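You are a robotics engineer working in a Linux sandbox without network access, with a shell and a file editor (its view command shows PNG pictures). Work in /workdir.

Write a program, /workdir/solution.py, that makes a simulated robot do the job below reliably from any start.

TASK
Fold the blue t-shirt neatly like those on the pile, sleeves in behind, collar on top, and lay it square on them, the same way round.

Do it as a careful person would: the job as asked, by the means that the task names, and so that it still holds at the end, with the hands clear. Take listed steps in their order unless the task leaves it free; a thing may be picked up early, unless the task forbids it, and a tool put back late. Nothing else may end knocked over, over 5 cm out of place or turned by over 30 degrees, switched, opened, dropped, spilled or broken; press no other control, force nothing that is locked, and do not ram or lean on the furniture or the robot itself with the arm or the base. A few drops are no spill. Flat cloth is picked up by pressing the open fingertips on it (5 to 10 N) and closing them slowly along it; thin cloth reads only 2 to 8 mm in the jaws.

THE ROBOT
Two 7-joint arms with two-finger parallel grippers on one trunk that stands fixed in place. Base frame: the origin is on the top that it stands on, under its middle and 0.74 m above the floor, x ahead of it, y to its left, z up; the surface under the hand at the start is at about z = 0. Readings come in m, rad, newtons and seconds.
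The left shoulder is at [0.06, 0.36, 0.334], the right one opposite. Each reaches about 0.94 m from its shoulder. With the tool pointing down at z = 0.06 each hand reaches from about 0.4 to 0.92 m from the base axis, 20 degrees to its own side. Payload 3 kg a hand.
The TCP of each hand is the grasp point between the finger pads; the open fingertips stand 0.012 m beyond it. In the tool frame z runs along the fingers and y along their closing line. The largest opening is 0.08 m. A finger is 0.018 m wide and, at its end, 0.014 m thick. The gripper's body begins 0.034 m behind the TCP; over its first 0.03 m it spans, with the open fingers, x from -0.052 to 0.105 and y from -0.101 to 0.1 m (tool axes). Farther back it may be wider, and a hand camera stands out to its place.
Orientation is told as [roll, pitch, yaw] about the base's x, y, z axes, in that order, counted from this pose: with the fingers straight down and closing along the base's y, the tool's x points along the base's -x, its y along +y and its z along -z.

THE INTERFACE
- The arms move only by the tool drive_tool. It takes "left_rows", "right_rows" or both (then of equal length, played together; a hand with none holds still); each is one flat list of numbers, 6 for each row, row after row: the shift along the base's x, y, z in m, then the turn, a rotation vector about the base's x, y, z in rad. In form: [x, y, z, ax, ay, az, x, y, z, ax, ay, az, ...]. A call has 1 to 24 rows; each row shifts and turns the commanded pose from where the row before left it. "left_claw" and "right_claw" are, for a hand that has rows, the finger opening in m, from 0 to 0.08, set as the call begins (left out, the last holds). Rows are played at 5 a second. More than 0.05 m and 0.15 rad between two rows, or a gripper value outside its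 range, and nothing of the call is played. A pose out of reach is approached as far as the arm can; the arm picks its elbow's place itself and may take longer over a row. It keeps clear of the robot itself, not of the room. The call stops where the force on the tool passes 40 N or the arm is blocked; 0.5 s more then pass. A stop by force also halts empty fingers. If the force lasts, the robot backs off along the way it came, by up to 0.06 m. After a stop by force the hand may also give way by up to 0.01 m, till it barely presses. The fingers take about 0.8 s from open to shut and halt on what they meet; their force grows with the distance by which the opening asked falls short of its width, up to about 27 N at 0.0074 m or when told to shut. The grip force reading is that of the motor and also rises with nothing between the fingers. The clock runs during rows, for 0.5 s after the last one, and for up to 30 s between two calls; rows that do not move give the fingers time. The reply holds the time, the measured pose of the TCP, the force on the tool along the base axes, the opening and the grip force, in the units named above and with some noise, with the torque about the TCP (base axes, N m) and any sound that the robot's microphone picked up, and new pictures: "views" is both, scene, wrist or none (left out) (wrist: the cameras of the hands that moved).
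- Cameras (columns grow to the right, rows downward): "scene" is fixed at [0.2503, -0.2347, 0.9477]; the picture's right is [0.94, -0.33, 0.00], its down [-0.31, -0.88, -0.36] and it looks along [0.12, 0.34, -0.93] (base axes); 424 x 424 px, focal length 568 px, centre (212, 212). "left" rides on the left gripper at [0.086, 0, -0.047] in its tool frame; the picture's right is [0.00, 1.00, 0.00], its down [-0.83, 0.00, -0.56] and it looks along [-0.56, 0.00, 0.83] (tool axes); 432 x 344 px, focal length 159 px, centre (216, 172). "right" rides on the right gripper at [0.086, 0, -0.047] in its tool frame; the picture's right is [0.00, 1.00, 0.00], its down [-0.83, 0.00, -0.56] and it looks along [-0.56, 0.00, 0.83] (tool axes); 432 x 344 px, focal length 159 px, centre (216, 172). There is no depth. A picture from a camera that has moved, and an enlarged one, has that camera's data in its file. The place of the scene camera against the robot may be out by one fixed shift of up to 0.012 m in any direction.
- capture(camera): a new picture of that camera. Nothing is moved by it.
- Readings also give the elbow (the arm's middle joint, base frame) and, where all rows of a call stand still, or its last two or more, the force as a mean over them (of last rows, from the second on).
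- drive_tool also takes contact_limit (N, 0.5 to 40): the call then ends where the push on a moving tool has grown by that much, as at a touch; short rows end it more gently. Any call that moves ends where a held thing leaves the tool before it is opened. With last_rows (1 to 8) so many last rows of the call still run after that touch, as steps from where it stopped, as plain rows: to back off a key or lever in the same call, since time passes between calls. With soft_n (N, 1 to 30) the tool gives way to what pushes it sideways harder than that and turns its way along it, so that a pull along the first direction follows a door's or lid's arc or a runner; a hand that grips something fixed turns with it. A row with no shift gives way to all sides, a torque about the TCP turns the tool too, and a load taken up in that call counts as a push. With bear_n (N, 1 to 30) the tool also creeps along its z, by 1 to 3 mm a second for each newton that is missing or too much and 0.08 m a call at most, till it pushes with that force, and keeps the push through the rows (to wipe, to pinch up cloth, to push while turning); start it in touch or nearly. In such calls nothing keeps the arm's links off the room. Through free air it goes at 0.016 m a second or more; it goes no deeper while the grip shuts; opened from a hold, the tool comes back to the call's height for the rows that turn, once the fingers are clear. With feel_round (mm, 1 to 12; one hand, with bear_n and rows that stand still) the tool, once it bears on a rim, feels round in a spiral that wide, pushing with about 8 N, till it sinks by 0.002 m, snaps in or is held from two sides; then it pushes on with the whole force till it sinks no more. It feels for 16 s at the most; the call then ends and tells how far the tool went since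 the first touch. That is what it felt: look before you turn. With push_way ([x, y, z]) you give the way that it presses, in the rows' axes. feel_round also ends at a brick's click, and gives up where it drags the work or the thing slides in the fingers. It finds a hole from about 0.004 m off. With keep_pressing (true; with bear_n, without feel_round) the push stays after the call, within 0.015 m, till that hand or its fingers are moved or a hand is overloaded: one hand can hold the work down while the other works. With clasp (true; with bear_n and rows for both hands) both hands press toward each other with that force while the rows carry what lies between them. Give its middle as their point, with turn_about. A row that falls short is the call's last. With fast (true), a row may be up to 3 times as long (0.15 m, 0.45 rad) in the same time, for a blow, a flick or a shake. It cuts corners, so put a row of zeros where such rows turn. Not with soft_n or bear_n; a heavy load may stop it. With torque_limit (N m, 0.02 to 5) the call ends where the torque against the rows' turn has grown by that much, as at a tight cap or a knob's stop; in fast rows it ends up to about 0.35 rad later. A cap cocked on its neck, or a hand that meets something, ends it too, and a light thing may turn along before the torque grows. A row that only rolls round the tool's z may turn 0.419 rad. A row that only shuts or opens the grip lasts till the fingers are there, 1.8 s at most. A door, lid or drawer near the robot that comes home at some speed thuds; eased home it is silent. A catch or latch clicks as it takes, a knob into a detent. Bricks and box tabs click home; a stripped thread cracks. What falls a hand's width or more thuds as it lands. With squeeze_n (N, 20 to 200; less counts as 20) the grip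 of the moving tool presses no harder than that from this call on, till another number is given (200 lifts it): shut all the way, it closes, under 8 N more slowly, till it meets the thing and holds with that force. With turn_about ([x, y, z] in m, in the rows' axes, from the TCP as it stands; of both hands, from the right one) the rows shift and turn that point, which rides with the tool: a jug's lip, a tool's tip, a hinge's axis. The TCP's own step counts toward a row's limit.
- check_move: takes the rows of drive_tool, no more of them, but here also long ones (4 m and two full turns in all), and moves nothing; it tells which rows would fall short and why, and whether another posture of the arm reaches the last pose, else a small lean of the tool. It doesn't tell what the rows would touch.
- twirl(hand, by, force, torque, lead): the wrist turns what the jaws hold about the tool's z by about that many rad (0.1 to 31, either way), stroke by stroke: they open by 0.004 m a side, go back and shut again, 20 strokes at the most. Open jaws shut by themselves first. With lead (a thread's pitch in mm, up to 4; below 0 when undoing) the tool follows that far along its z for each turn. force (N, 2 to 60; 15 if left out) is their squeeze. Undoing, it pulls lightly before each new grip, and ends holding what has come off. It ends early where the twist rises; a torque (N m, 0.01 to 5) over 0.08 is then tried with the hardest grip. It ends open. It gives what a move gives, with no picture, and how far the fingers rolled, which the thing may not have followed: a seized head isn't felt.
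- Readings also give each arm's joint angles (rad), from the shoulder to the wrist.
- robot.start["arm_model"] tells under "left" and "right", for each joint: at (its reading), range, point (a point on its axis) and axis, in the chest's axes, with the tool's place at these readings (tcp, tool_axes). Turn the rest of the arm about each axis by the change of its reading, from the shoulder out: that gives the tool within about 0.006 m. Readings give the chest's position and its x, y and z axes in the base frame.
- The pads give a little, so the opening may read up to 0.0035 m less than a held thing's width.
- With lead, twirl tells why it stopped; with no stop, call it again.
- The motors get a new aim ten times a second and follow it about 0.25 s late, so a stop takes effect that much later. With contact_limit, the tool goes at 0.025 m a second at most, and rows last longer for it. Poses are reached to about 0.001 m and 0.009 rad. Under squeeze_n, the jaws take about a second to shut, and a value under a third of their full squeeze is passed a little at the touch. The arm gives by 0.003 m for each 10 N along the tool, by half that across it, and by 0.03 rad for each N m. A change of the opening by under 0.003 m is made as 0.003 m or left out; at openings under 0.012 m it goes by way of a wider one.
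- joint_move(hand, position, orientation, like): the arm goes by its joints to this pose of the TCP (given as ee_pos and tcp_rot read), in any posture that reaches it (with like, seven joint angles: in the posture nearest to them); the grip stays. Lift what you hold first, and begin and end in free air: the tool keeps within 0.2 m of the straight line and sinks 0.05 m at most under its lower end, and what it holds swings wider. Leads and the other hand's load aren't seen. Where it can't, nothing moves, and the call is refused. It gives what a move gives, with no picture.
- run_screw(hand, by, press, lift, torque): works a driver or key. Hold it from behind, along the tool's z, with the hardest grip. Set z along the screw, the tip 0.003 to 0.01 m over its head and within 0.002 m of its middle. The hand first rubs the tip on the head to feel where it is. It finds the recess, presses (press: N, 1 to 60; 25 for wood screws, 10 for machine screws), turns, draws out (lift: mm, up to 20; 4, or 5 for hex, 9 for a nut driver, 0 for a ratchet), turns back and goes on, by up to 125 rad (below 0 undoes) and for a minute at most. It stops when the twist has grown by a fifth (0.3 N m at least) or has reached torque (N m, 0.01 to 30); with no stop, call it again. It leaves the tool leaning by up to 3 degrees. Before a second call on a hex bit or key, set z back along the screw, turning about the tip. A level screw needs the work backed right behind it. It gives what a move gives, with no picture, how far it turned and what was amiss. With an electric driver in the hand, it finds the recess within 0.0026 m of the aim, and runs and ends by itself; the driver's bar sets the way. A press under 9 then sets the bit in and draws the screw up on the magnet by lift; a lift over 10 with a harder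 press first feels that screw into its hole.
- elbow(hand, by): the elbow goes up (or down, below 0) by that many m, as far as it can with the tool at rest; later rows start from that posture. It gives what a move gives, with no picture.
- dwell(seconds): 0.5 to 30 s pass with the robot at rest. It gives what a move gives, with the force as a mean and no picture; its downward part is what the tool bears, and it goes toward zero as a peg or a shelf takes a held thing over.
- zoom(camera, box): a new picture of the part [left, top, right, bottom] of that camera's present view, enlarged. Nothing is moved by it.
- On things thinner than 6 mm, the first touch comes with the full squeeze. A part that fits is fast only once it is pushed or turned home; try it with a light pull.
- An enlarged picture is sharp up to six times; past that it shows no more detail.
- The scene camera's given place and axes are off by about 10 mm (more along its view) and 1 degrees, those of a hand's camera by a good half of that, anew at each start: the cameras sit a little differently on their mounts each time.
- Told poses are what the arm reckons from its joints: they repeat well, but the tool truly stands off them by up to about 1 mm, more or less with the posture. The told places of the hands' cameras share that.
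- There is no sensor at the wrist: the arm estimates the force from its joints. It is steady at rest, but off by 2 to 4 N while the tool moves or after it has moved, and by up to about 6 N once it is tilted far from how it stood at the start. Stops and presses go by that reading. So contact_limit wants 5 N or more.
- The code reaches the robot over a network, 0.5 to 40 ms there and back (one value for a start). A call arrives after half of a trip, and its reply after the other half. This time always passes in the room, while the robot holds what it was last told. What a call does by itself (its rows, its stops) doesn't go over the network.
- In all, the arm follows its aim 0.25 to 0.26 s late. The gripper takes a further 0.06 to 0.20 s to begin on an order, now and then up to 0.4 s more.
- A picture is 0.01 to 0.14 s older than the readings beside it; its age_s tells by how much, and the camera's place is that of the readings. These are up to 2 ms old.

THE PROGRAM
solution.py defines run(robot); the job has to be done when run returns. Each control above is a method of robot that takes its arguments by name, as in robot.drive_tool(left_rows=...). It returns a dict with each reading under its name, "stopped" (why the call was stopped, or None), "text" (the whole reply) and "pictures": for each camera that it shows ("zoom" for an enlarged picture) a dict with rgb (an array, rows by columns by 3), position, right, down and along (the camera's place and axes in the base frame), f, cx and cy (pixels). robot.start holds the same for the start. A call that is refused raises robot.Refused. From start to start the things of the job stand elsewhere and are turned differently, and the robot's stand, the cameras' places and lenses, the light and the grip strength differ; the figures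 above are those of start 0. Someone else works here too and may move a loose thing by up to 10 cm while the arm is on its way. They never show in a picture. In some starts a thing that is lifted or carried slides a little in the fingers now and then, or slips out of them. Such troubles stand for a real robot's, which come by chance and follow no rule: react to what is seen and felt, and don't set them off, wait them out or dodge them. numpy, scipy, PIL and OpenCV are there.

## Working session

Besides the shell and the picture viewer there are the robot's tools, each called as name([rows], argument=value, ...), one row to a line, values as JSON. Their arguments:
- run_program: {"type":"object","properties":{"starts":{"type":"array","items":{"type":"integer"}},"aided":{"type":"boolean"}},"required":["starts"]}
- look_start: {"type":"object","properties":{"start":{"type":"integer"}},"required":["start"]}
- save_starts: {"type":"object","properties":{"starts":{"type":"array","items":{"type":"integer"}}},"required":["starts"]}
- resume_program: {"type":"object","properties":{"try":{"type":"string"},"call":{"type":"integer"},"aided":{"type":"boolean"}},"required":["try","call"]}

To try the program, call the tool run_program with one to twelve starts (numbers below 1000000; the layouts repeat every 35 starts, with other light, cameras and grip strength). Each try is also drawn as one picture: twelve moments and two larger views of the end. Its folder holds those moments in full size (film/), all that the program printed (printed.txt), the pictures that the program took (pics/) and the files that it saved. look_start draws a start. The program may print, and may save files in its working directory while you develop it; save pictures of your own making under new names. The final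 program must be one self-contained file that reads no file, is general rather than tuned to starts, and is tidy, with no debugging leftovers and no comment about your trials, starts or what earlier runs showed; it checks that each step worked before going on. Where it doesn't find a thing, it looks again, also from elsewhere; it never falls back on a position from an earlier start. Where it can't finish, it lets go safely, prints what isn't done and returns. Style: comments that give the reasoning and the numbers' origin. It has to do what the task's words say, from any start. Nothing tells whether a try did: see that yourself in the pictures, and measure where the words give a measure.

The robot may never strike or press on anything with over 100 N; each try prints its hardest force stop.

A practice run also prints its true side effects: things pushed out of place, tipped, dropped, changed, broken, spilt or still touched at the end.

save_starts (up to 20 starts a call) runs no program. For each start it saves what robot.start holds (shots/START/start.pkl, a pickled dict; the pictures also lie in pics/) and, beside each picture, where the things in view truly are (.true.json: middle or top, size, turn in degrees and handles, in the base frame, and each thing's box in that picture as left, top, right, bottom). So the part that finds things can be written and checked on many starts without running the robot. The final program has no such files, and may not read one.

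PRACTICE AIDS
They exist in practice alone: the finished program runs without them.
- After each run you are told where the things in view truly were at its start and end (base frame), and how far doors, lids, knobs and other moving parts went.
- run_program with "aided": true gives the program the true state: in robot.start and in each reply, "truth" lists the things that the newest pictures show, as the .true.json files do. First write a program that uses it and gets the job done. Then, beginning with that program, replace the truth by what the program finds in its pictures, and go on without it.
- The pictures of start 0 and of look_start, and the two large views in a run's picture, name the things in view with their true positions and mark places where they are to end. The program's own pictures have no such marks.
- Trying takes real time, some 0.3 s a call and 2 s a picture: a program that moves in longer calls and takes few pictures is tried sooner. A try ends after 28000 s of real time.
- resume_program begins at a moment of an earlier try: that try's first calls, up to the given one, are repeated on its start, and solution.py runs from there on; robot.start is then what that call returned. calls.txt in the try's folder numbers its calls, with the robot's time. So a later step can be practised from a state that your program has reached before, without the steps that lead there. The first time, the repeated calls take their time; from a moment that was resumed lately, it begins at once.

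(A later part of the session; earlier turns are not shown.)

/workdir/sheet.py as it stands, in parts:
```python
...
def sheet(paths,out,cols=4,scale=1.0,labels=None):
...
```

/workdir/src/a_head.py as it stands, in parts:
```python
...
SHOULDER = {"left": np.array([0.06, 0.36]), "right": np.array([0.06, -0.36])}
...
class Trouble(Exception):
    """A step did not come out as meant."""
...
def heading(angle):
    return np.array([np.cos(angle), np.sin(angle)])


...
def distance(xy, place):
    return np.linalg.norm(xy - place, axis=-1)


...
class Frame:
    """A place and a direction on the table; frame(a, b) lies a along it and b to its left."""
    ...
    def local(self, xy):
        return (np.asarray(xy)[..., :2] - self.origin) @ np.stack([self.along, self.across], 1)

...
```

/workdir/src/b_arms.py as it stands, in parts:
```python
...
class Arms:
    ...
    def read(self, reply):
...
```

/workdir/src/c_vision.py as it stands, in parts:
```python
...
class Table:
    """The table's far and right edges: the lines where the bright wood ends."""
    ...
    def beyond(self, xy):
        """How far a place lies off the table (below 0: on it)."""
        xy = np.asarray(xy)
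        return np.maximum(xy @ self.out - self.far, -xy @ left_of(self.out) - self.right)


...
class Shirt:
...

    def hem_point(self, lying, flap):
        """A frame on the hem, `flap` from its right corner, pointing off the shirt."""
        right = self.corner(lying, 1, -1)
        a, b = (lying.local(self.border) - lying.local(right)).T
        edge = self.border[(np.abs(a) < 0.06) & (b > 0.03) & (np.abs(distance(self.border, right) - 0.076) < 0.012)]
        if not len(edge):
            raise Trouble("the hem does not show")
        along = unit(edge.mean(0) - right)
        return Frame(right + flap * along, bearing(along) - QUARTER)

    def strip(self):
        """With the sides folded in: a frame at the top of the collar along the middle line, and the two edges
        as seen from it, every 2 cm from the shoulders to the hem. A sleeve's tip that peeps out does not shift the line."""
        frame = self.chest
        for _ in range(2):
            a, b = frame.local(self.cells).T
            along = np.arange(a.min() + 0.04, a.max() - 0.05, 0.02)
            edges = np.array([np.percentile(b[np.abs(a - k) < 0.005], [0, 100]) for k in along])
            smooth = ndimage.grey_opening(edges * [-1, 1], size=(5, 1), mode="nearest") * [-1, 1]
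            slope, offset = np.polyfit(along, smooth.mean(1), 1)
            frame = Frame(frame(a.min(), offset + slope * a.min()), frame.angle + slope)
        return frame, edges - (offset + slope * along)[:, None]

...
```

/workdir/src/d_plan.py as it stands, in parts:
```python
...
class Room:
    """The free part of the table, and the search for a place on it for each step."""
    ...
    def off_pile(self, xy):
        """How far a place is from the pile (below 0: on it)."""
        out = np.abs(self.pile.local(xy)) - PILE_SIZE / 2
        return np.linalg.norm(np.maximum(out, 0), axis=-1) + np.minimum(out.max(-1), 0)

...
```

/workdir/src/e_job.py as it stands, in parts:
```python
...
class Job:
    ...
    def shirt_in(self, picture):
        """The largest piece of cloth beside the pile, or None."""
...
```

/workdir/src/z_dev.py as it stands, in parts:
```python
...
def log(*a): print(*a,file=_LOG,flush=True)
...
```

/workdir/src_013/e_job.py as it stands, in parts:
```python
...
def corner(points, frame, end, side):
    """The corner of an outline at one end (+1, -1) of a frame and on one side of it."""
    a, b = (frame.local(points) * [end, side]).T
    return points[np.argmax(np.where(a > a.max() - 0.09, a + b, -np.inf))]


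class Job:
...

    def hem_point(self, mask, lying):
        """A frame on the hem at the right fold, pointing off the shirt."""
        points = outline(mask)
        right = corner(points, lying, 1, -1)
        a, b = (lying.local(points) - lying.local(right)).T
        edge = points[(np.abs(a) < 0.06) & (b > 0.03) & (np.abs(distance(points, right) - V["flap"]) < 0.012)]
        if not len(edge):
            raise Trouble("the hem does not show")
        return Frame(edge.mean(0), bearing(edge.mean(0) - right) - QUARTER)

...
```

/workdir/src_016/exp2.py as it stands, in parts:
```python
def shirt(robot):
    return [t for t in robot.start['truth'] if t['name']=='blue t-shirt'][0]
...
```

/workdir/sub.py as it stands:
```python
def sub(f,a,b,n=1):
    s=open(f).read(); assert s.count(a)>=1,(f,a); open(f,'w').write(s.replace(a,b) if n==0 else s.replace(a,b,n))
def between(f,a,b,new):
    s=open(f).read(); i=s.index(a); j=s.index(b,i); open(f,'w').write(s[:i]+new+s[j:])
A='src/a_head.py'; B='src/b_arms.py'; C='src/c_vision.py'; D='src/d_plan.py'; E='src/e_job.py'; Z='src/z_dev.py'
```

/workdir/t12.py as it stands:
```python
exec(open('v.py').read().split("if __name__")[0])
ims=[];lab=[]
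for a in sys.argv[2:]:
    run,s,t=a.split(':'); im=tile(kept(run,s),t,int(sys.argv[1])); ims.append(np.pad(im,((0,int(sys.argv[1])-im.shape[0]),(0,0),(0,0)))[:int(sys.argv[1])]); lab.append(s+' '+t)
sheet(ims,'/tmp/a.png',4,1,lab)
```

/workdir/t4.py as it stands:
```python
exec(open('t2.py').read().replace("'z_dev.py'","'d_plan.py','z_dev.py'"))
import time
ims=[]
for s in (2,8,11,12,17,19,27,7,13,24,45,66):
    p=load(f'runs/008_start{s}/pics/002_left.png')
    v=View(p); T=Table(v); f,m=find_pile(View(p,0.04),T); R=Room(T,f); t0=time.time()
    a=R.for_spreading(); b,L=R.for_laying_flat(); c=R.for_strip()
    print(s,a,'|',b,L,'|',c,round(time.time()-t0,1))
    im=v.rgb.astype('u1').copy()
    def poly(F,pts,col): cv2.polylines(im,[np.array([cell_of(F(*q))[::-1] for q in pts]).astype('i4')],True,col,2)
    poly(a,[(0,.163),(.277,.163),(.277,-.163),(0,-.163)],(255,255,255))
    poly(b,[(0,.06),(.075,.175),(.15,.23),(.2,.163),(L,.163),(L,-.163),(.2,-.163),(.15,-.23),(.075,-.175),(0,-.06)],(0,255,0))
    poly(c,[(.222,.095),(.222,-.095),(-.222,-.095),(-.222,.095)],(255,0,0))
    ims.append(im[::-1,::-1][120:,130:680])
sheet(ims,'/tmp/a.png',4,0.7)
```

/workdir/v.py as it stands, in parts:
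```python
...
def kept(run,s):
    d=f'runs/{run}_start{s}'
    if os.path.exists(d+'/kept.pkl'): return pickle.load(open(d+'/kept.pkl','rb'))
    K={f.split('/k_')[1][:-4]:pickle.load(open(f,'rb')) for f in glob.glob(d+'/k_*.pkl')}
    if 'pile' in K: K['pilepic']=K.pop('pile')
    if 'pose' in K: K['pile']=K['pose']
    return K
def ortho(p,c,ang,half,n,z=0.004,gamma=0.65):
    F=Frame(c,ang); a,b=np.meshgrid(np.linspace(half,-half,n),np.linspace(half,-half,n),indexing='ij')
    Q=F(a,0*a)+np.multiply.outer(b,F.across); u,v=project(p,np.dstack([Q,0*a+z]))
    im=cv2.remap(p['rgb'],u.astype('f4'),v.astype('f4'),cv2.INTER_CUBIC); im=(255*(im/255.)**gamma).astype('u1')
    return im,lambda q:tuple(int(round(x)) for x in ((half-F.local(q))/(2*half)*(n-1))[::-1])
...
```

View /tmp/a.png

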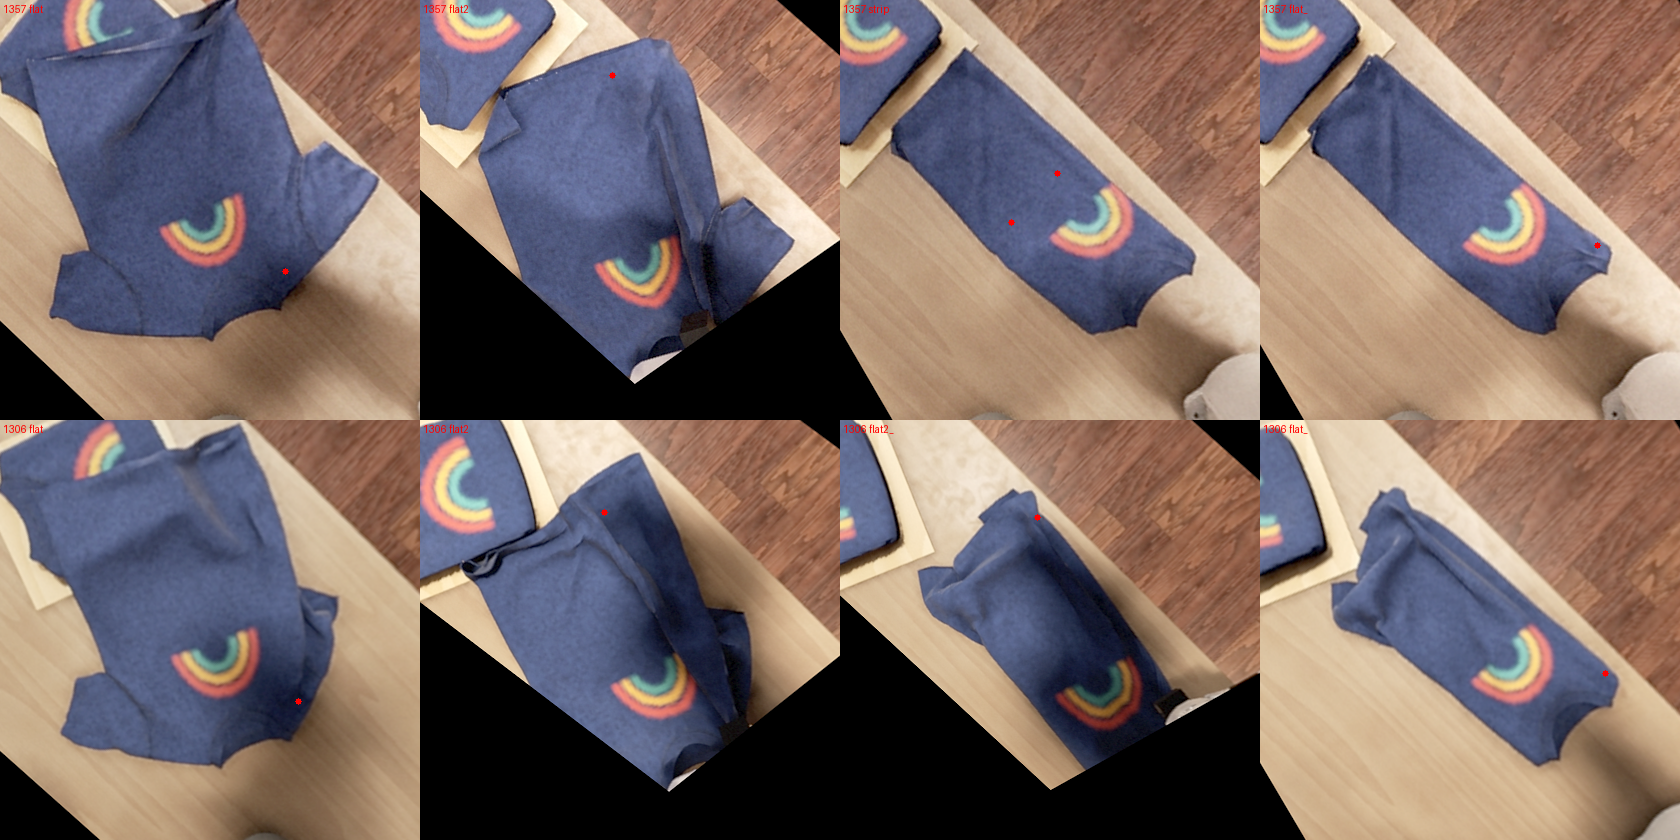

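```bash
cd /workdir; python3 v.py 018 flat,flat2 1357,1306 820 2; grep -n "STAGE\|TROUBLE\|^span\|^strip\|^hem\|^pile" runs/018_start1306/log.txt runs/018_start1357/log.txt | cut -c1-220
```

```text
runs/018_start1306/log.txt:23:pile (0.528, 0.235) at -63 deg (0.518, 0.239) at -66 deg table 0.4200000000000001 -45.0 5
runs/018_start1306/log.txt:27:STAGE spread
runs/018_start1306/log.txt:44:STAGE lay_flat
runs/018_start1306/log.txt:45:hem (0.300, -0.118) at 34 deg 0.2967692706464064 flat (0.170, 0.040) at 15 deg
runs/018_start1306/log.txt:61:STAGE fold_sides
runs/018_start1306/log.txt:72:span 0.357 0.351 folded 0
runs/018_start1306/log.txt:76:TROUBLE only one layer of the hem is caught
runs/018_start1306/log.txt:82:span 0.342 0.331 folded 0
runs/018_start1306/log.txt:90:strip at (0.320, -0.070) at 50 deg half 0.175
runs/018_start1306/log.txt:101:STAGE fold_sides
runs/018_start1306/log.txt:112:span 0.365 0.33 folded True
runs/018_start1306/log.txt:120:strip at (0.320, -0.070) at 50 deg half 0.176
runs/018_start1306/log.txt:131:STAGE stack
runs/018_start1306/log.txt:135:strip (0.223, -0.226) at 51 deg print [ 0.122 -0.006] edges [-0.084  0.083] [-0.083  0.083] [-0.083  0.083] [-0.089  0.084] [-0.095  0.087] [-0.098  0.112] pile (0.511, 0.265) at -69 deg
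runs/018_start1357/log.txt:23:pile (0.537, 0.187) at -43 deg (0.540, 0.193) at -43 deg table 0.4200000000000001 -45.0 5
runs/018_start1357/log.txt:27:STAGE spread
runs/018_start1357/log.txt:44:STAGE lay_flat
runs/018_start1357/log.txt:45:hem (0.282, -0.126) at 29 deg 0.298187860249206 flat (0.190, -0.010) at 20 deg
runs/018_start1357/log.txt:60:STAGE fold_sides
runs/018_start1357/log.txt:71:span 0.36 0.355 folded 0
runs/018_start1357/log.txt:79:strip at (0.310, -0.070) at 50 deg half 0.185
runs/018_start1357/log.txt:90:STAGE fold_sides
runs/018_start1357/log.txt:101:span 0.367 0.355 folded True
runs/018_start1357/log.txt:109:strip at (0.310, -0.070) at 50 deg half 0.187
runs/018_start1357/log.txt:120:STAGE stack
runs/018_start1357/log.txt:124:strip (0.192, -0.224) at 47 deg print [ 0.13  -0.026] edges [-0.096  0.084] [-0.092  0.088] [-0.084  0.093] [-0.089  0.094] [-0.088  0.089] [-0.088  0.084] pile (0.535, 0.187) at -44 deg
```

View /tmp/a.png

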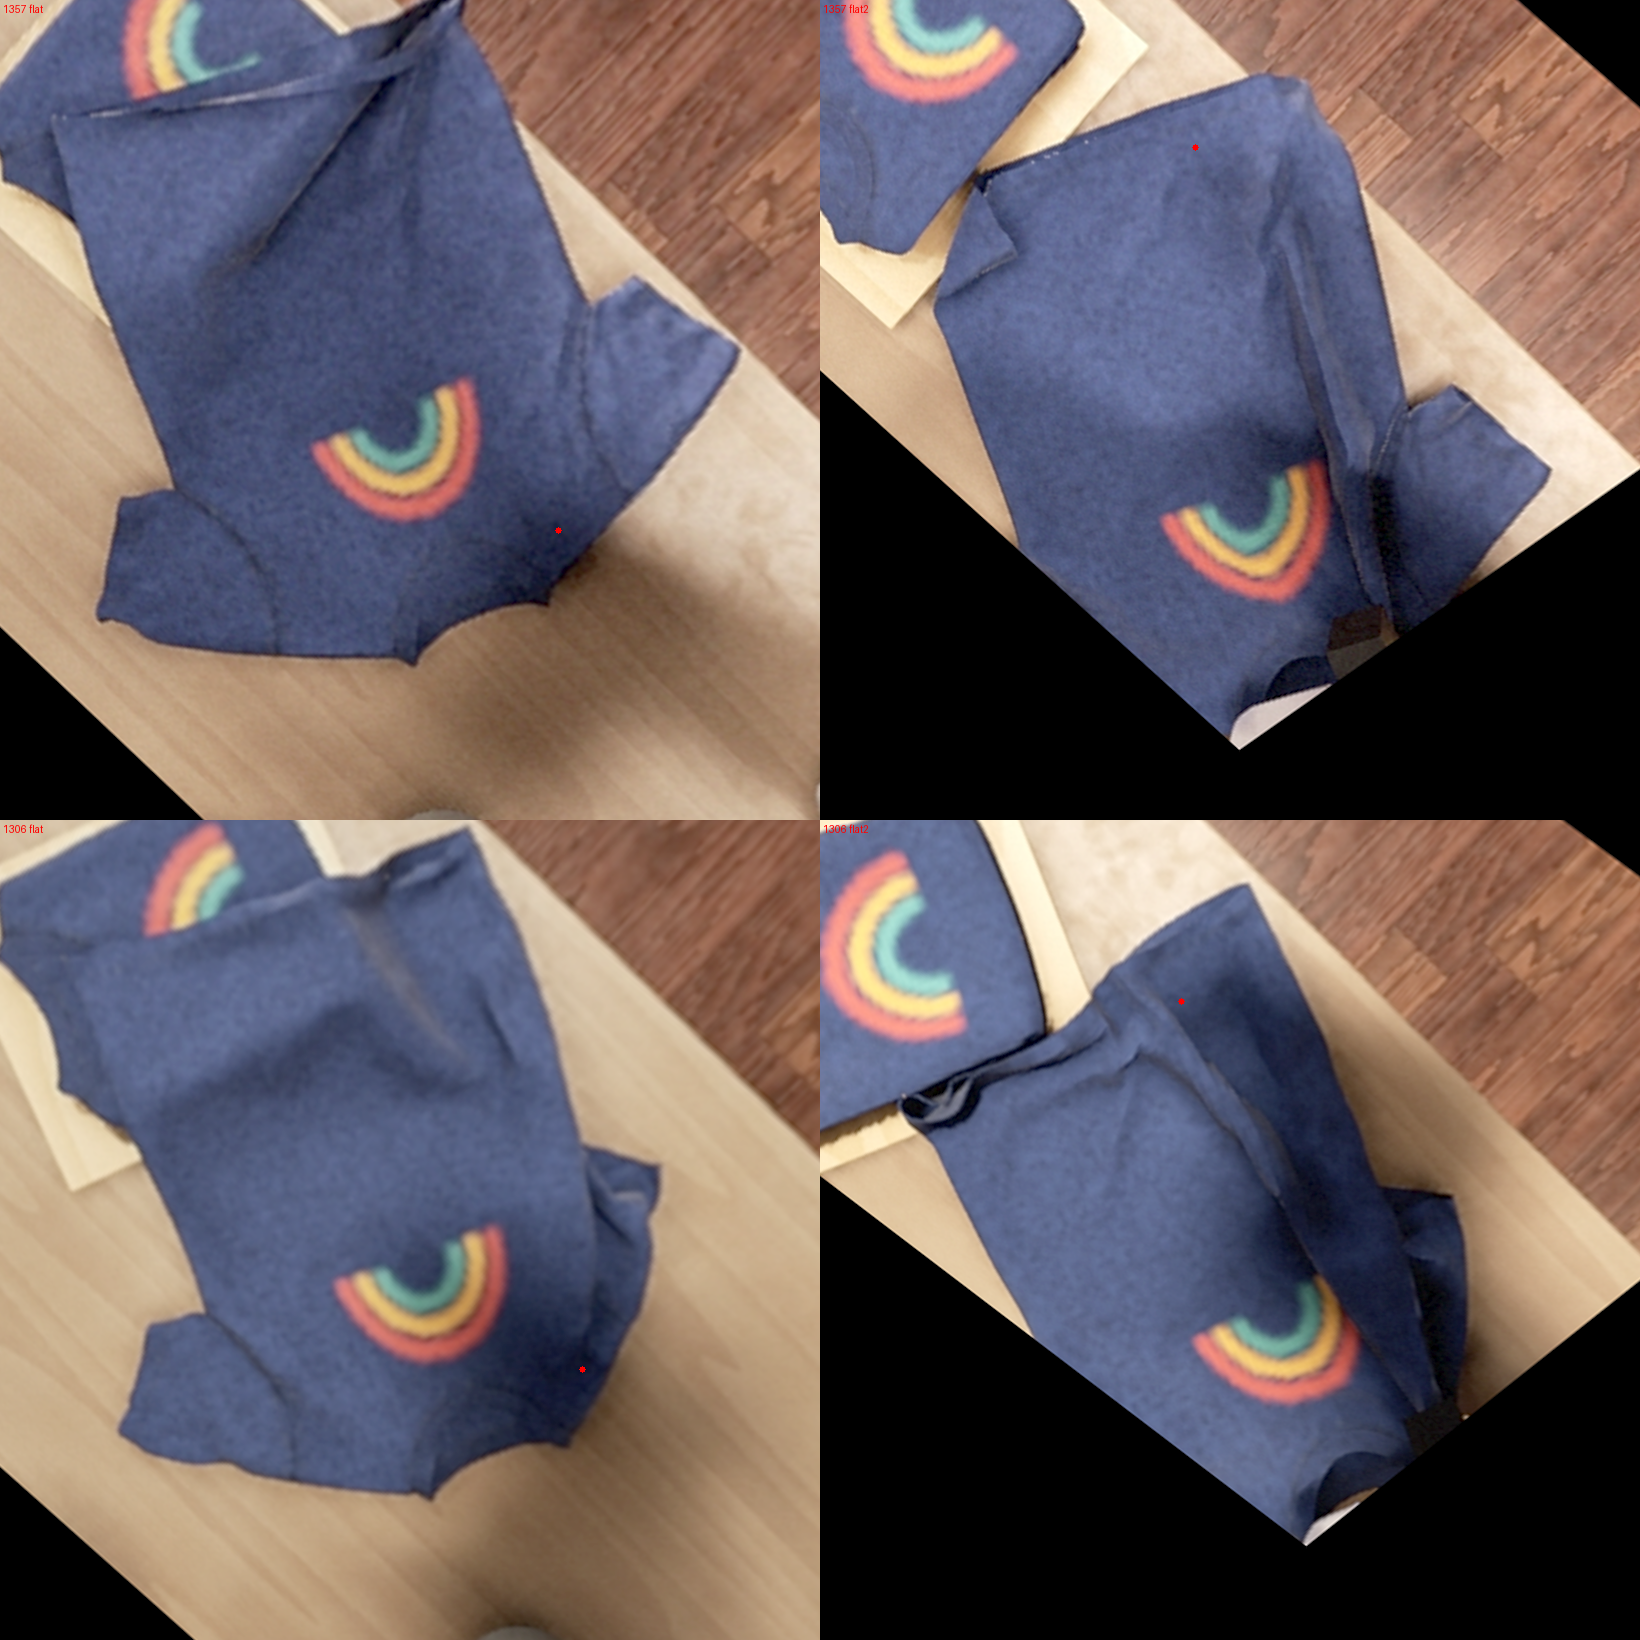

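```bash
cd /workdir; sed -n 61,90p runs/018_start1306/log.txt | sed 's/#.*//' | cut -c1-200; echo; sed -n 60,79p runs/018_start1357/log.txt | sed 's/#.*//' | cut -c1-200; python3 t12.py 420 018:1306:3overl 018:1306:3overl_ 018:1306:flat2_ 018:1306:3overl__
```

```text
STAGE fold_sides
joint_move left
[  574  88.7]  | l [0.45 0.3  0.4 ] y-57 F[ 1.4 -1.3 -0.2] o80.0 | r [ 0.4  -0.55  0.38] y17 F[ 0.7  2.3 -1.5] o79.7 
[  575  89.4]  | l [0.45 0.3  0.4 ] y-57 F[ 1.2 -1.5 -0.2] o80.0 | r [ 0.4  -0.55  0.38] y17 F[ 0.7  2.3 -1.6] o79.7 
[  578  92.8]  | l [0.45 0.3  0.4 ] y-57 F[-0.3 -0.5 -0.6] o80.0 | r [ 0.229 -0.045  0.07 ] y19 F[1.  1.8 0.6] o39.7 
[  588  94.5]  | l [0.45 0.3  0.4 ] y-57 F[-0.6 -0.4 -1.4] o80.0 | r [ 0.23  -0.045  0.015] y19 F[-0.9  1.2  2.3] o39.7 
[  609  96.6]  | l [0.45 0.3  0.4 ] y-57 F[-0.5 -0.4 -1.5] o80.0 | r [ 0.23  -0.045  0.015] y19 F[-0.4  0.6  5.1] o4.3 
[  627  98.1]  | l [0.45 0.3  0.4 ] y-57 F[-0.5 -0.2 -1.5] o80.0 | r [ 0.21  -0.125  0.045] y29 F[-0.6  1.6 -0.7] o4.3 
joint_move left
[  652 100.3]  | l [0.541 0.003 0.35 ] y-36 F[ 0.1 -0.3  0.5] o80.0 | r [ 0.21  -0.125  0.045] y29 F[-0.7  1.7 -0.7] o4.3 
[  659 101.1]  | l [0.541 0.003 0.351] y-37 F[-0.5  1.9  0.7] o80.0 | r [ 0.21  -0.125  0.045] y29 F[-0.6  1.5 -0.6] o4.3 
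span 0.357 0.351 folded 0
[  686 103.6]  | l [0.505 0.067 0.07 ] y-147 F[ 1.5 -1.4 -0.4] o49.9 | r [ 0.21  -0.125  0.045] y29 F[-1.3  1.6 -1.3] o4.3 
[  711 105.8]  | l [0.507 0.065 0.021] y-147 F[ 1.4 -1.3 16.8] o49.6 | r [ 0.21  -0.125  0.045] y29 F[-1.2  1.8 -1.3] o4.3 
[  738 108.1]  | l [0.506 0.066 0.017] y-147 F[ 1.6 -2.6  7.3] o2.5 | r [ 0.21  -0.125  0.045] y29 F[-1.1  1.7 -1.2] o4.3 
TROUBLE only one layer of the hem is caught
[  762 110.4]  | l [0.506 0.065 0.017] y-147 F[-0.7  0.3  0.6] o49.9 | r [ 0.21  -0.125  0.045] y29 F[-1.2  1.7 -1.2] o4.3 
[  782 112.3]  | l [0.504 0.067 0.296] y-147 F[ 1.7 -1.  -1.6] o49.9 | r [ 0.21  -0.125  0.045] y29 F[-1.2  1.7 -1.4] o4.3 
joint_move left
[  815 115.8]  | l [0.541 0.002 0.35 ] y-36 F[1.1 0.  0.4] o49.9 | r [ 0.21  -0.125  0.045] y29 F[-1.1  1.7 -1.3] o4.3 
[  826 117.0]  | l [0.541 0.004 0.351] y-37 F[-0.1 -0.6  1. ] o80.0 | r [ 0.21  -0.125  0.045] y29 F[-1.1  1.7 -1.2] o4.3 
span 0.342 0.331 folded 0
[  852 119.7]  | l [0.493 0.047 0.07 ] y-149 F[0.4 0.7 0. ] o49.9 | r [ 0.21  -0.125  0.045] y29 F[-1.   1.4 -1.4] o4.3 
[  870 121.4]  | l [0.493 0.046 0.015] y-148 F[-0.1 -1.   5.8] o49.9 | r [ 0.21  -0.125  0.045] y29 F[-1.1  1.3 -1.2] o4.3 
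[  895 123.7]  | l [0.494 0.047 0.015] y-149 F[-1.4 -0.5  6.1] o4.7 | r [ 0.21  -0.125  0.045] y29 F[-0.8  1.3 -1.1] o4.3 
[  907 124.6]  | l [0.493 0.048 0.047] y-149 F[ 0.1 -0.5 -0.8] o4.7 | r [ 0.21  -0.125  0.045] y29 F[-0.9  1.4 -1.1] o4.3 
[  921 125.9]  | l [0.504 0.091 0.15 ] y-149 F[-0.9  0.1  0.5] o4.7 | r [ 0.217 -0.086  0.15 ] y29 F[ 0.1 -0.5 -0.1] o4.3 
[  942 127.9]  | l [0.507 0.032 0.381] y-130 F[ 0.3 -0.1 -0.8] o4.7 | r [ 0.289 -0.226  0.38 ] y50 F[ 1.1  1.3 -1.8] o4.3 
[  951 128.7]  | l [0.511 0.037 0.38 ] y-130 F[-1.4 -2.7 -1.1] o4.7 | r [ 0.285 -0.231  0.38 ] y50 F[ 2.4  3.  -1.5] o4.3 
strip at (0.320, -0.070) at 50 deg half 0.175

STAGE fold_sides
joint_move left
[  594  93.7]  | l [0.45 0.3  0.4 ] y-57 F[ 0.9 -1.9 -0.4] o79.9 | r [ 0.4  -0.55  0.38] y17 F[ 1.3 -0.4  0.1] o79.5 
[  595  94.4]  | l [0.45  0.299 0.4  ] y-57 F[ 0.5 -1.2 -1.1] o79.9 | r [ 0.4  -0.55  0.38] y17 F[ 1.1 -0.4  0.1] o79.5 
[  598  97.5]  | l [0.45 0.3  0.4 ] y-57 F[ 0.5 -1.5 -0.6] o79.9 | r [ 0.249 -0.083  0.071] y24 F[ 0.7 -0.5  0.2] o39.6 
[  608  99.2]  | l [0.45 0.3  0.4 ] y-57 F[ 0.3 -1.6 -0.2] o79.9 | r [ 0.247 -0.083  0.015] y24 F[-0.6 -0.1  3.8] o39.6 
[  670 104.7]  | l [0.45 0.3  0.4 ] y-57 F[ 0.2 -1.5 -0.1] o79.9 | r [ 0.248 -0.083  0.015] y24 F[ 0.1 -1.   4.5] o4.1 
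[  689 106.2]  | l [0.45 0.3  0.4 ] y-57 F[ 0.1 -1.4 -0.1] o79.9 | r [ 0.156 -0.143  0.044] y27 F[ 2.   0.5 -1.1] o4.1 
joint_move left
[  716 109.1]  | l [ 0.502 -0.04   0.348] y-42 F[-0.7  0.1  1.7] o79.9 | r [ 0.157 -0.143  0.044] y27 F[ 2.   0.3 -1.2] o4.1 
[  721 109.8]  | l [ 0.502 -0.04   0.348] y-42 F[-0.7  0.2  1.7] o79.9 | r [ 0.157 -0.143  0.044] y27 F[ 2.   0.3 -1.3] o4.1 
span 0.36 0.355 folded 0
[  748 112.5]  | l [ 0.488 -0.015  0.07 ] y-159 F[ 0.1 -1.9  0.7] o50.0 | r [ 0.156 -0.143  0.044] y27 F[ 1.6  0.4 -0.3] o4.1 
[  765 114.1]  | l [ 0.488 -0.015  0.015] y-159 F[-0.6 -0.2  4.4] o50.0 | r [ 0.157 -0.143  0.044] y27 F[ 1.7  0.4 -0.3] o4.1 
[  815 119.6]  | l [ 0.488 -0.015  0.015] y-159 F[ 0.3 -0.6  4.3] o4.1 | r [ 0.156 -0.143  0.044] y27 F[ 1.8  0.6 -0.3] o4.1 
[  830 121.1]  | l [ 0.488 -0.016  0.049] y-159 F[-0.4 -1.1 -0.9] o4.1 | r [ 0.157 -0.143  0.044] y27 F[ 1.8  0.4 -0.3] o4.1 
[  845 122.5]  | l [0.508 0.024 0.15 ] y-159 F[-0.3 -2.  -0.2] o4.1 | r [ 0.171 -0.106  0.15 ] y27 F[ 0.9 -0.5 -1.2] o4.1 
[  867 124.6]  | l [0.497 0.034 0.38 ] y-130 F[ 0.2 -2.2  0.6] o3.7 | r [ 0.266 -0.243  0.38 ] y50 F[ 1.8 -0.4 -1.3] o4.1 
[  873 125.3]  | l [0.5   0.037 0.38 ] y-130 F[-0.8 -1.9  0. ] o3.7 | r [ 0.263 -0.246  0.38 ] y50 F[ 2.1  0.8 -1.1] o4.1 
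strip at (0.310, -0.070) at 50 deg half 0.185
```

View /tmp/a.png

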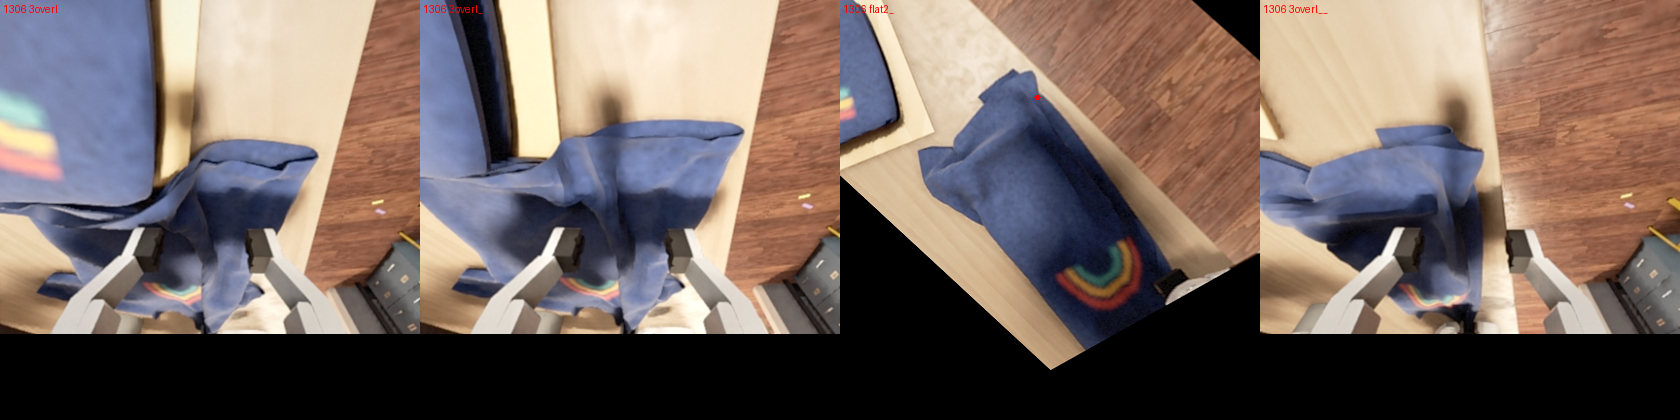

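```bash
cd /workdir; cat t4.py | head -30; cat t25.py; cat mock2.py
```

```text
exec(open('t2.py').read().replace("'z_dev.py'","'d_plan.py','z_dev.py'"))
import time
ims=[]
for s in (2,8,11,12,17,19,27,7,13,24,45,66):
    p=load(f'runs/008_start{s}/pics/002_left.png')
    v=View(p); T=Table(v); f,m=find_pile(View(p,0.04),T); R=Room(T,f); t0=time.time()
    a=R.for_spreading(); b,L=R.for_laying_flat(); c=R.for_strip()
    print(s,a,'|',b,L,'|',c,round(time.time()-t0,1))
    im=v.rgb.astype('u1').copy()
    def poly(F,pts,col): cv2.polylines(im,[np.array([cell_of(F(*q))[::-1] for q in pts]).astype('i4')],True,col,2)
    poly(a,[(0,.163),(.277,.163),(.277,-.163),(0,-.163)],(255,255,255))
    poly(b,[(0,.06),(.075,.175),(.15,.23),(.2,.163),(L,.163),(L,-.163),(.2,-.163),(.15,-.23),(.075,-.175),(0,-.06)],(0,255,0))
    poly(c,[(.222,.095),(.222,-.095),(-.222,-.095),(-.222,.095)],(255,0,0))
    ims.append(im[::-1,::-1][120:,130:680])
sheet(ims,'/tmp/a.png',4,0.7)
exec(open('v.py').read().split("if __name__")[0])
exec(open('src/e_job.py').read().split('def run(')[0])
run=sys.argv[1]
for d in sorted(glob.glob(f'runs/{run}_start*')):
    s=d.split('start')[1]; K=kept(run,s)
    if 'strip' not in K or 'pile' not in K: continue
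    j=Job.__new__(Job); j.room=Room(type('T',(),dict(beyond=lambda s,x:np.zeros(np.shape(x)[:-1])))(),Frame(*K['pile']))
    sh=j.shirt_in(K['strip']); f,e=sh.strip(); m=K['strip']['marks']; F=Frame(m.mean(0),bearing(m[0]-m[1])-QUARTER)
    print(s,'dang',np.degrees(f.angle-F.angle).round(1),'pinch',f.local(F.origin).round(3),'print',f.local(sh.chest.origin).round(3),'collar',f.local(sh.collar().origin).round(3),sh.is_strip(),'L',(f.local(sh.cells)[:,0].max()).round(3),'w',np.diff(e).ravel()[[0,3,6,9,12,-1]].round(3))
exec(open('mock.py').read().split("if __name__")[0])
import glob,pickle,time
def jm(s,hand,position,orientation,like): s.r[hand+"_ee_pos"]=position; s.r[hand+"_tcp_rot"]=orientation; return dict(s.r)
Mock.joint_move=jm
for run_,s in(('013',135),('013',132)):
    os.chdir('/workdir'); m=Mock(30); ov=load(f'runs/{run_}_start{s}/pics/002_left.png'); K=pickle.load(open(f'runs/{run_}_start{s}/kept.pkl','rb'))
    os.makedirs('/tmp/mk',exist_ok=True); os.chdir('/tmp/mk')
    pics=[ov]*6+[K[t] for t in('heap','s1','flat','flat2','strip','end','end','end')]
    lf=Job.look_from
    def look(j,*a,**k):
        lf(j,*a,**k); return pics.pop(0)
    Job.look_from=look; Job.has_moved=lambda *a:False; cal=Eye.calibrate; Eye.calibrate=lambda *a:0
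    t=time.time(); run(m); print(time.time()-t,m.t,len(pics)); Job.look_from=lf
```

```bash
cd /workdir; python3 v.py 018 flat2 all 400 4
```

```text
(no output)
```

View /tmp/a.png

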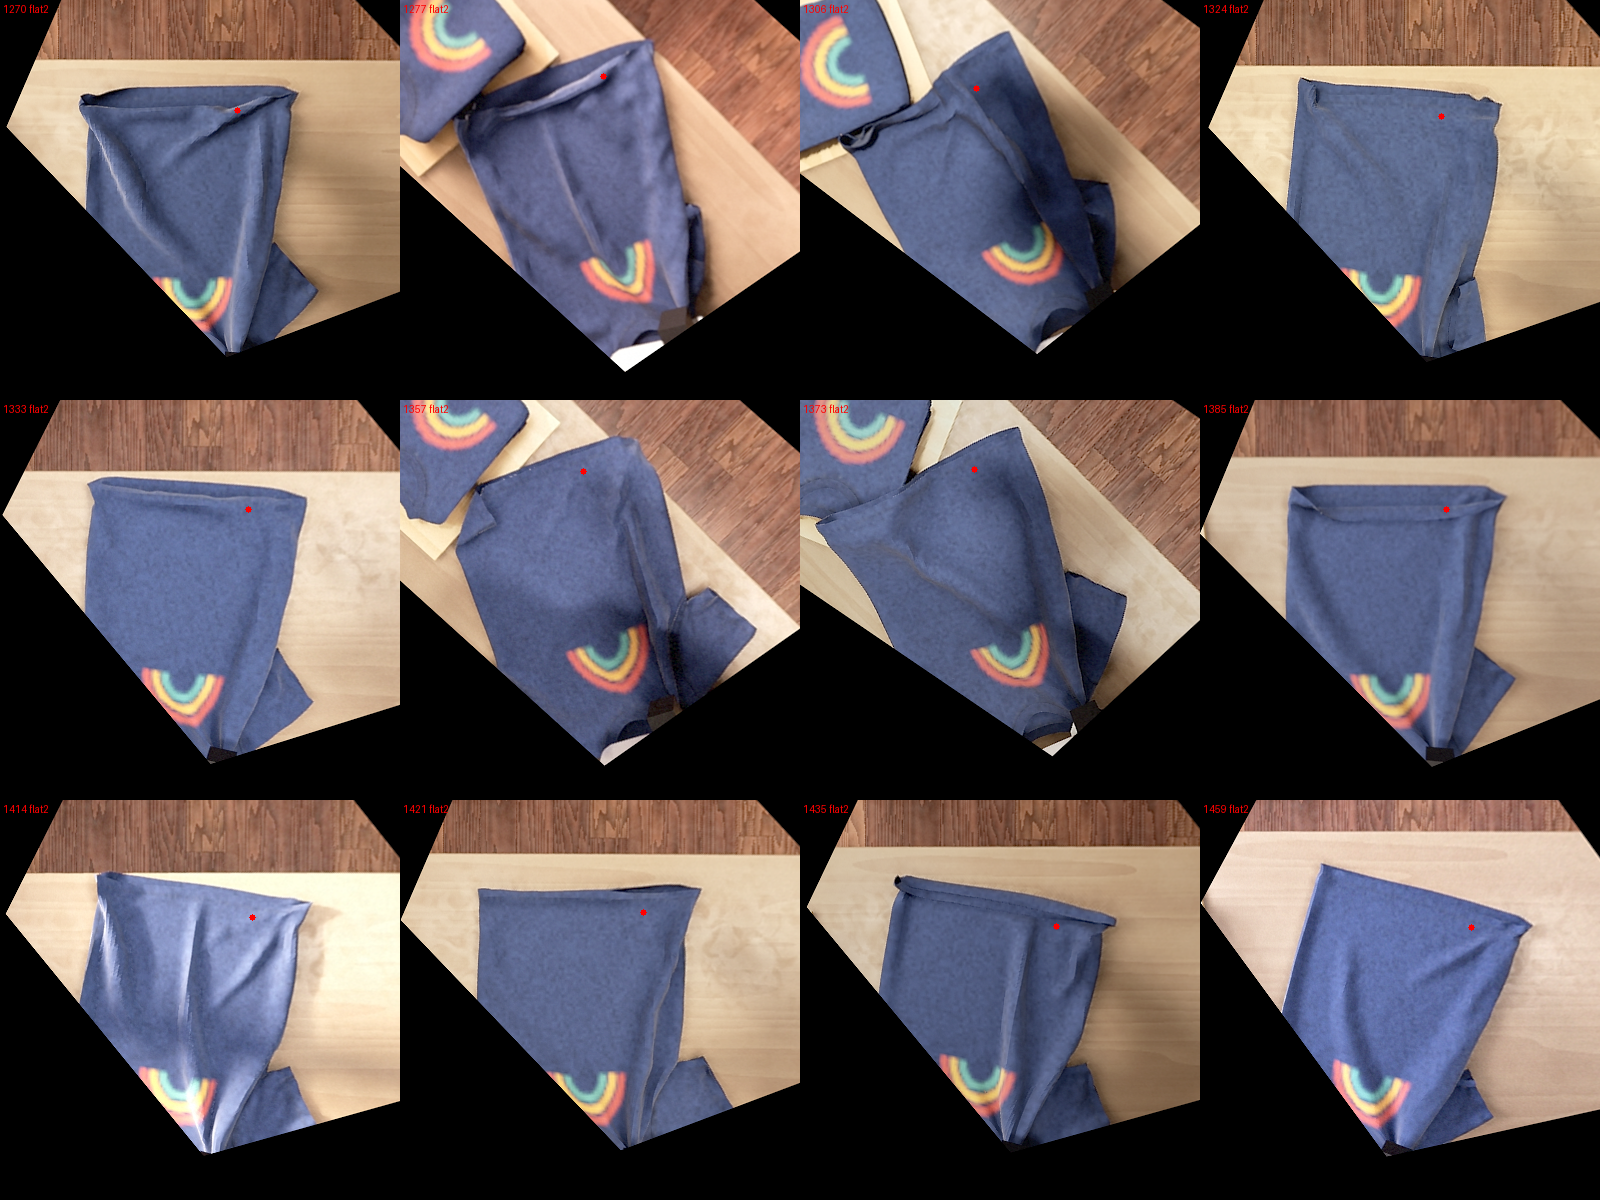

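```bash
cd /workdir; cp -r src src_018; cat > /tmp/e.py <<'EOF'
from sub import *
between(C,'    def hem_point(','    def strip(','''    def hem_point(self, lying, flap):
        """A frame on the hem, `flap` from its right corner, pointing off the shirt.

        A corner that is tucked in, or hangs over the table's edge, lies where hem and side would meet."""
        seen = Frame(self.corner(lying, 1, -1), lying.angle)
        a, b = seen.local(self.cells).T
        steps = np.arange(0.045, 0.115, 0.01)
        hem = [a[np.abs(b - k) < 0.002].max(initial=-1.0) for k in steps]
        side = [b[np.abs(a + k) < 0.002].min(initial=1.0) for k in steps]
        if np.abs(hem + side).max() > 0.1:
            raise Trouble("the hem does not show")
        hem, side = np.polyfit(steps, hem, 1), np.polyfit(-steps, side, 1)
        hidden = np.clip(np.polyval(side, hem[1]) / (1 - side[0] * hem[0]), -0.045, 0.0)
        edge = Frame(seen(np.polyval(hem, hidden), hidden), seen.angle - np.arctan(hem[0]))
        return Frame(edge(0.0, flap), edge.angle)

''')
EOF
python3 /tmp/e.py 2>&1 || (cp /tmp/e.py e_tmp.py; python3 e_tmp.py); cat > t26.py <<'EOF'
exec(open('v.py').read().split("if __name__")[0])
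exec(open('src/e_job.py').read().split('def run(')[0])
import re
ims=[];lab=[]
for run in sys.argv[1].split(','):
  for d in sorted(glob.glob(f'runs/{run}_start*')):
    s=d.split('start')[1]; K=kept(run,s)
    if 'flat2' not in K or 'pile' not in K or 'marks' not in K['flat2']: continue
    L=open(d+'/log.txt').read(); far,ang=map(float,re.search(r'table (\S+) (\S+)',L).groups())
    T=Table.__new__(Table); T.far=far; T.out=heading(np.radians(ang)); T.right=1
    j=Job.__new__(Job); j.room=Room(T,Frame(*K['pile']))
    pre=L[:L.index('\nspan')].split('\n')[-1]; r=np.array(re.search(r'\| r \[([^\]]*)\] y(\S+)',pre).group(1).split(),float); y=float(re.search(r'\| r \[([^\]]*)\] y(\S+)',pre).group(2))
    sh=j.shirt_in(K['flat2']); line=Frame(r[:2],np.radians(y)); 
    try: f=sh.hem_point(line,.078)
    except Trouble as t: print(s,t); continue
    m=K['flat2']['marks'][0]
    print(run,s,'old in new frame',(f.local(m)*1000).round(),'ang',round(np.degrees(f.angle-line.angle)),'off pile',j.room.off_pile(f(-.035)).round(3),'corner beyond',T.beyond(f(0,-.078)).round(3), 'radius',distance(r[:2],SHOULDER['right']).round(3))
    im,px=ortho(K['flat2'],f(-.04),line.angle,.13,260); cv2.circle(im,px(m),3,(255,0,0),-1); cv2.circle(im,px(f(-.035)),2,(0,255,0),-1); cv2.circle(im,px(f(0,-.078)),2,(255,255,0),-1); ims.append(im); lab.append(s)
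sheet(ims,'/tmp/a.png',6,1,lab)
EOF
python3 t26.py 016,017,018
```

```text
016 176 old in new frame [-39.   5.] ang -8 off pile 0.393 corner beyond -0.063 radius 0.257
016 177 old in new frame [-40.   6.] ang -9 off pile 0.092 corner beyond 0.031 radius 0.25
016 178 old in new frame [-33.  -1.] ang -5 off pile 0.454 corner beyond -0.059 radius 0.278
016 179 old in new frame [-40.   1.] ang -4 off pile 0.493 corner beyond -0.023 radius 0.287
016 181 old in new frame [-40.   2.] ang -2 off pile 0.343 corner beyond -0.056 radius 0.281
016 182 old in new frame [-42. -60.] ang -15 off pile 0.219 corner beyond 0.04 radius 0.234
016 184 old in new frame [-40.   2.] ang -2 off pile 0.486 corner beyond -0.026 radius 0.27
016 188 old in new frame [-39.   1.] ang -5 off pile 0.465 corner beyond -0.012 radius 0.208
016 193 old in new frame [-31.   2.] ang -3 off pile 0.476 corner beyond -0.022 radius 0.294
016 194 old in new frame [-32.   1.] ang -1 off pile 0.078 corner beyond -0.026 radius 0.305
016 203 old in new frame [-40.   2.] ang -2 off pile 0.477 corner beyond -0.047 radius 0.279
016 206 old in new frame [-32.   0.] ang -3 off pile 0.488 corner beyond -0.051 radius 0.279
017 1051 old in new frame [-34.   3.] ang -9 off pile 0.406 corner beyond -0.099 radius 0.272
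017 1052 old in new frame [-37.   7.] ang -19 off pile 0.125 corner beyond 0.013 radius 0.257
017 1055 old in new frame [-34.   1.] ang -3 off pile 0.372 corner beyond -0.066 radius 0.287
017 1063 old in new frame [-35.   4.] ang -12 off pile 0.46 corner beyond -0.059 radius 0.23
017 1091 old in new frame [-35.   3.] ang -2 off pile 0.332 corner beyond -0.043 radius 0.282
017 1095 old in new frame [-35.   3.] ang -1 off pile 0.351 corner beyond -0.042 radius 0.271
017 1103 old in new frame [-34.   7.] ang -4 off pile 0.505 corner beyond -0.047 radius 0.306
017 1104 old in new frame [-35.  11.] ang -5 off pile 0.102 corner beyond -0.027 radius 0.286
017 1127 old in new frame [-35.   2.] ang -25 off pile 0.22 corner beyond 0.011 radius 0.229
017 1132 old in new frame [-33.  19.] ang -10 off pile 0.126 corner beyond -0.001 radius 0.316
017 1140 old in new frame [-34.  11.] ang -9 off pile 0.392 corner beyond -0.096 radius 0.28
017 1148 old in new frame [-33.  10.] ang -9 off pile 0.464 corner beyond -0.087 radius 0.261
018 1270 old in new frame [-34.   8.] ang 1 off pile 0.374 corner beyond -0.04 radius 0.28
018 1277 old in new frame [-35.   5.] ang -5 off pile 0.1 corner beyond 0.007 radius 0.249
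018 1306 old in new frame [-49.  14.] ang 9 off pile 0.093 corner beyond -0.007 radius 0.279
018 1324 old in new frame [-35.   3.] ang -2 off pile 0.378 corner beyond -0.05 radius 0.293
018 1333 old in new frame [-34.   5.] ang 0 off pile 0.42 corner beyond -0.031 radius 0.263
018 1357 old in new frame [-35.  19.] ang -9 off pile 0.093 corner beyond 0.038 radius 0.238
018 1373 old in new frame [-35.   8.] ang 3 off pile 0.076 corner beyond -0.012 radius 0.314
018 1385 old in new frame [-34.   5.] ang 0 off pile 0.374 corner beyond -0.046 radius 0.278
018 1414 old in new frame [-36.  -0.] ang -4 off pile 0.477 corner beyond -0.047 radius 0.261
018 1421 old in new frame [-35.   5.] ang 5 off pile 0.474 corner beyond -0.043 radius 0.28
018 1435 old in new frame [-35.   1.] ang -4 off pile 0.365 corner beyond -0.107 radius 0.284
018 1459 old in new frame [-35.   3.] ang -4 off pile 0.392 corner beyond -0.13 radius 0.25
```

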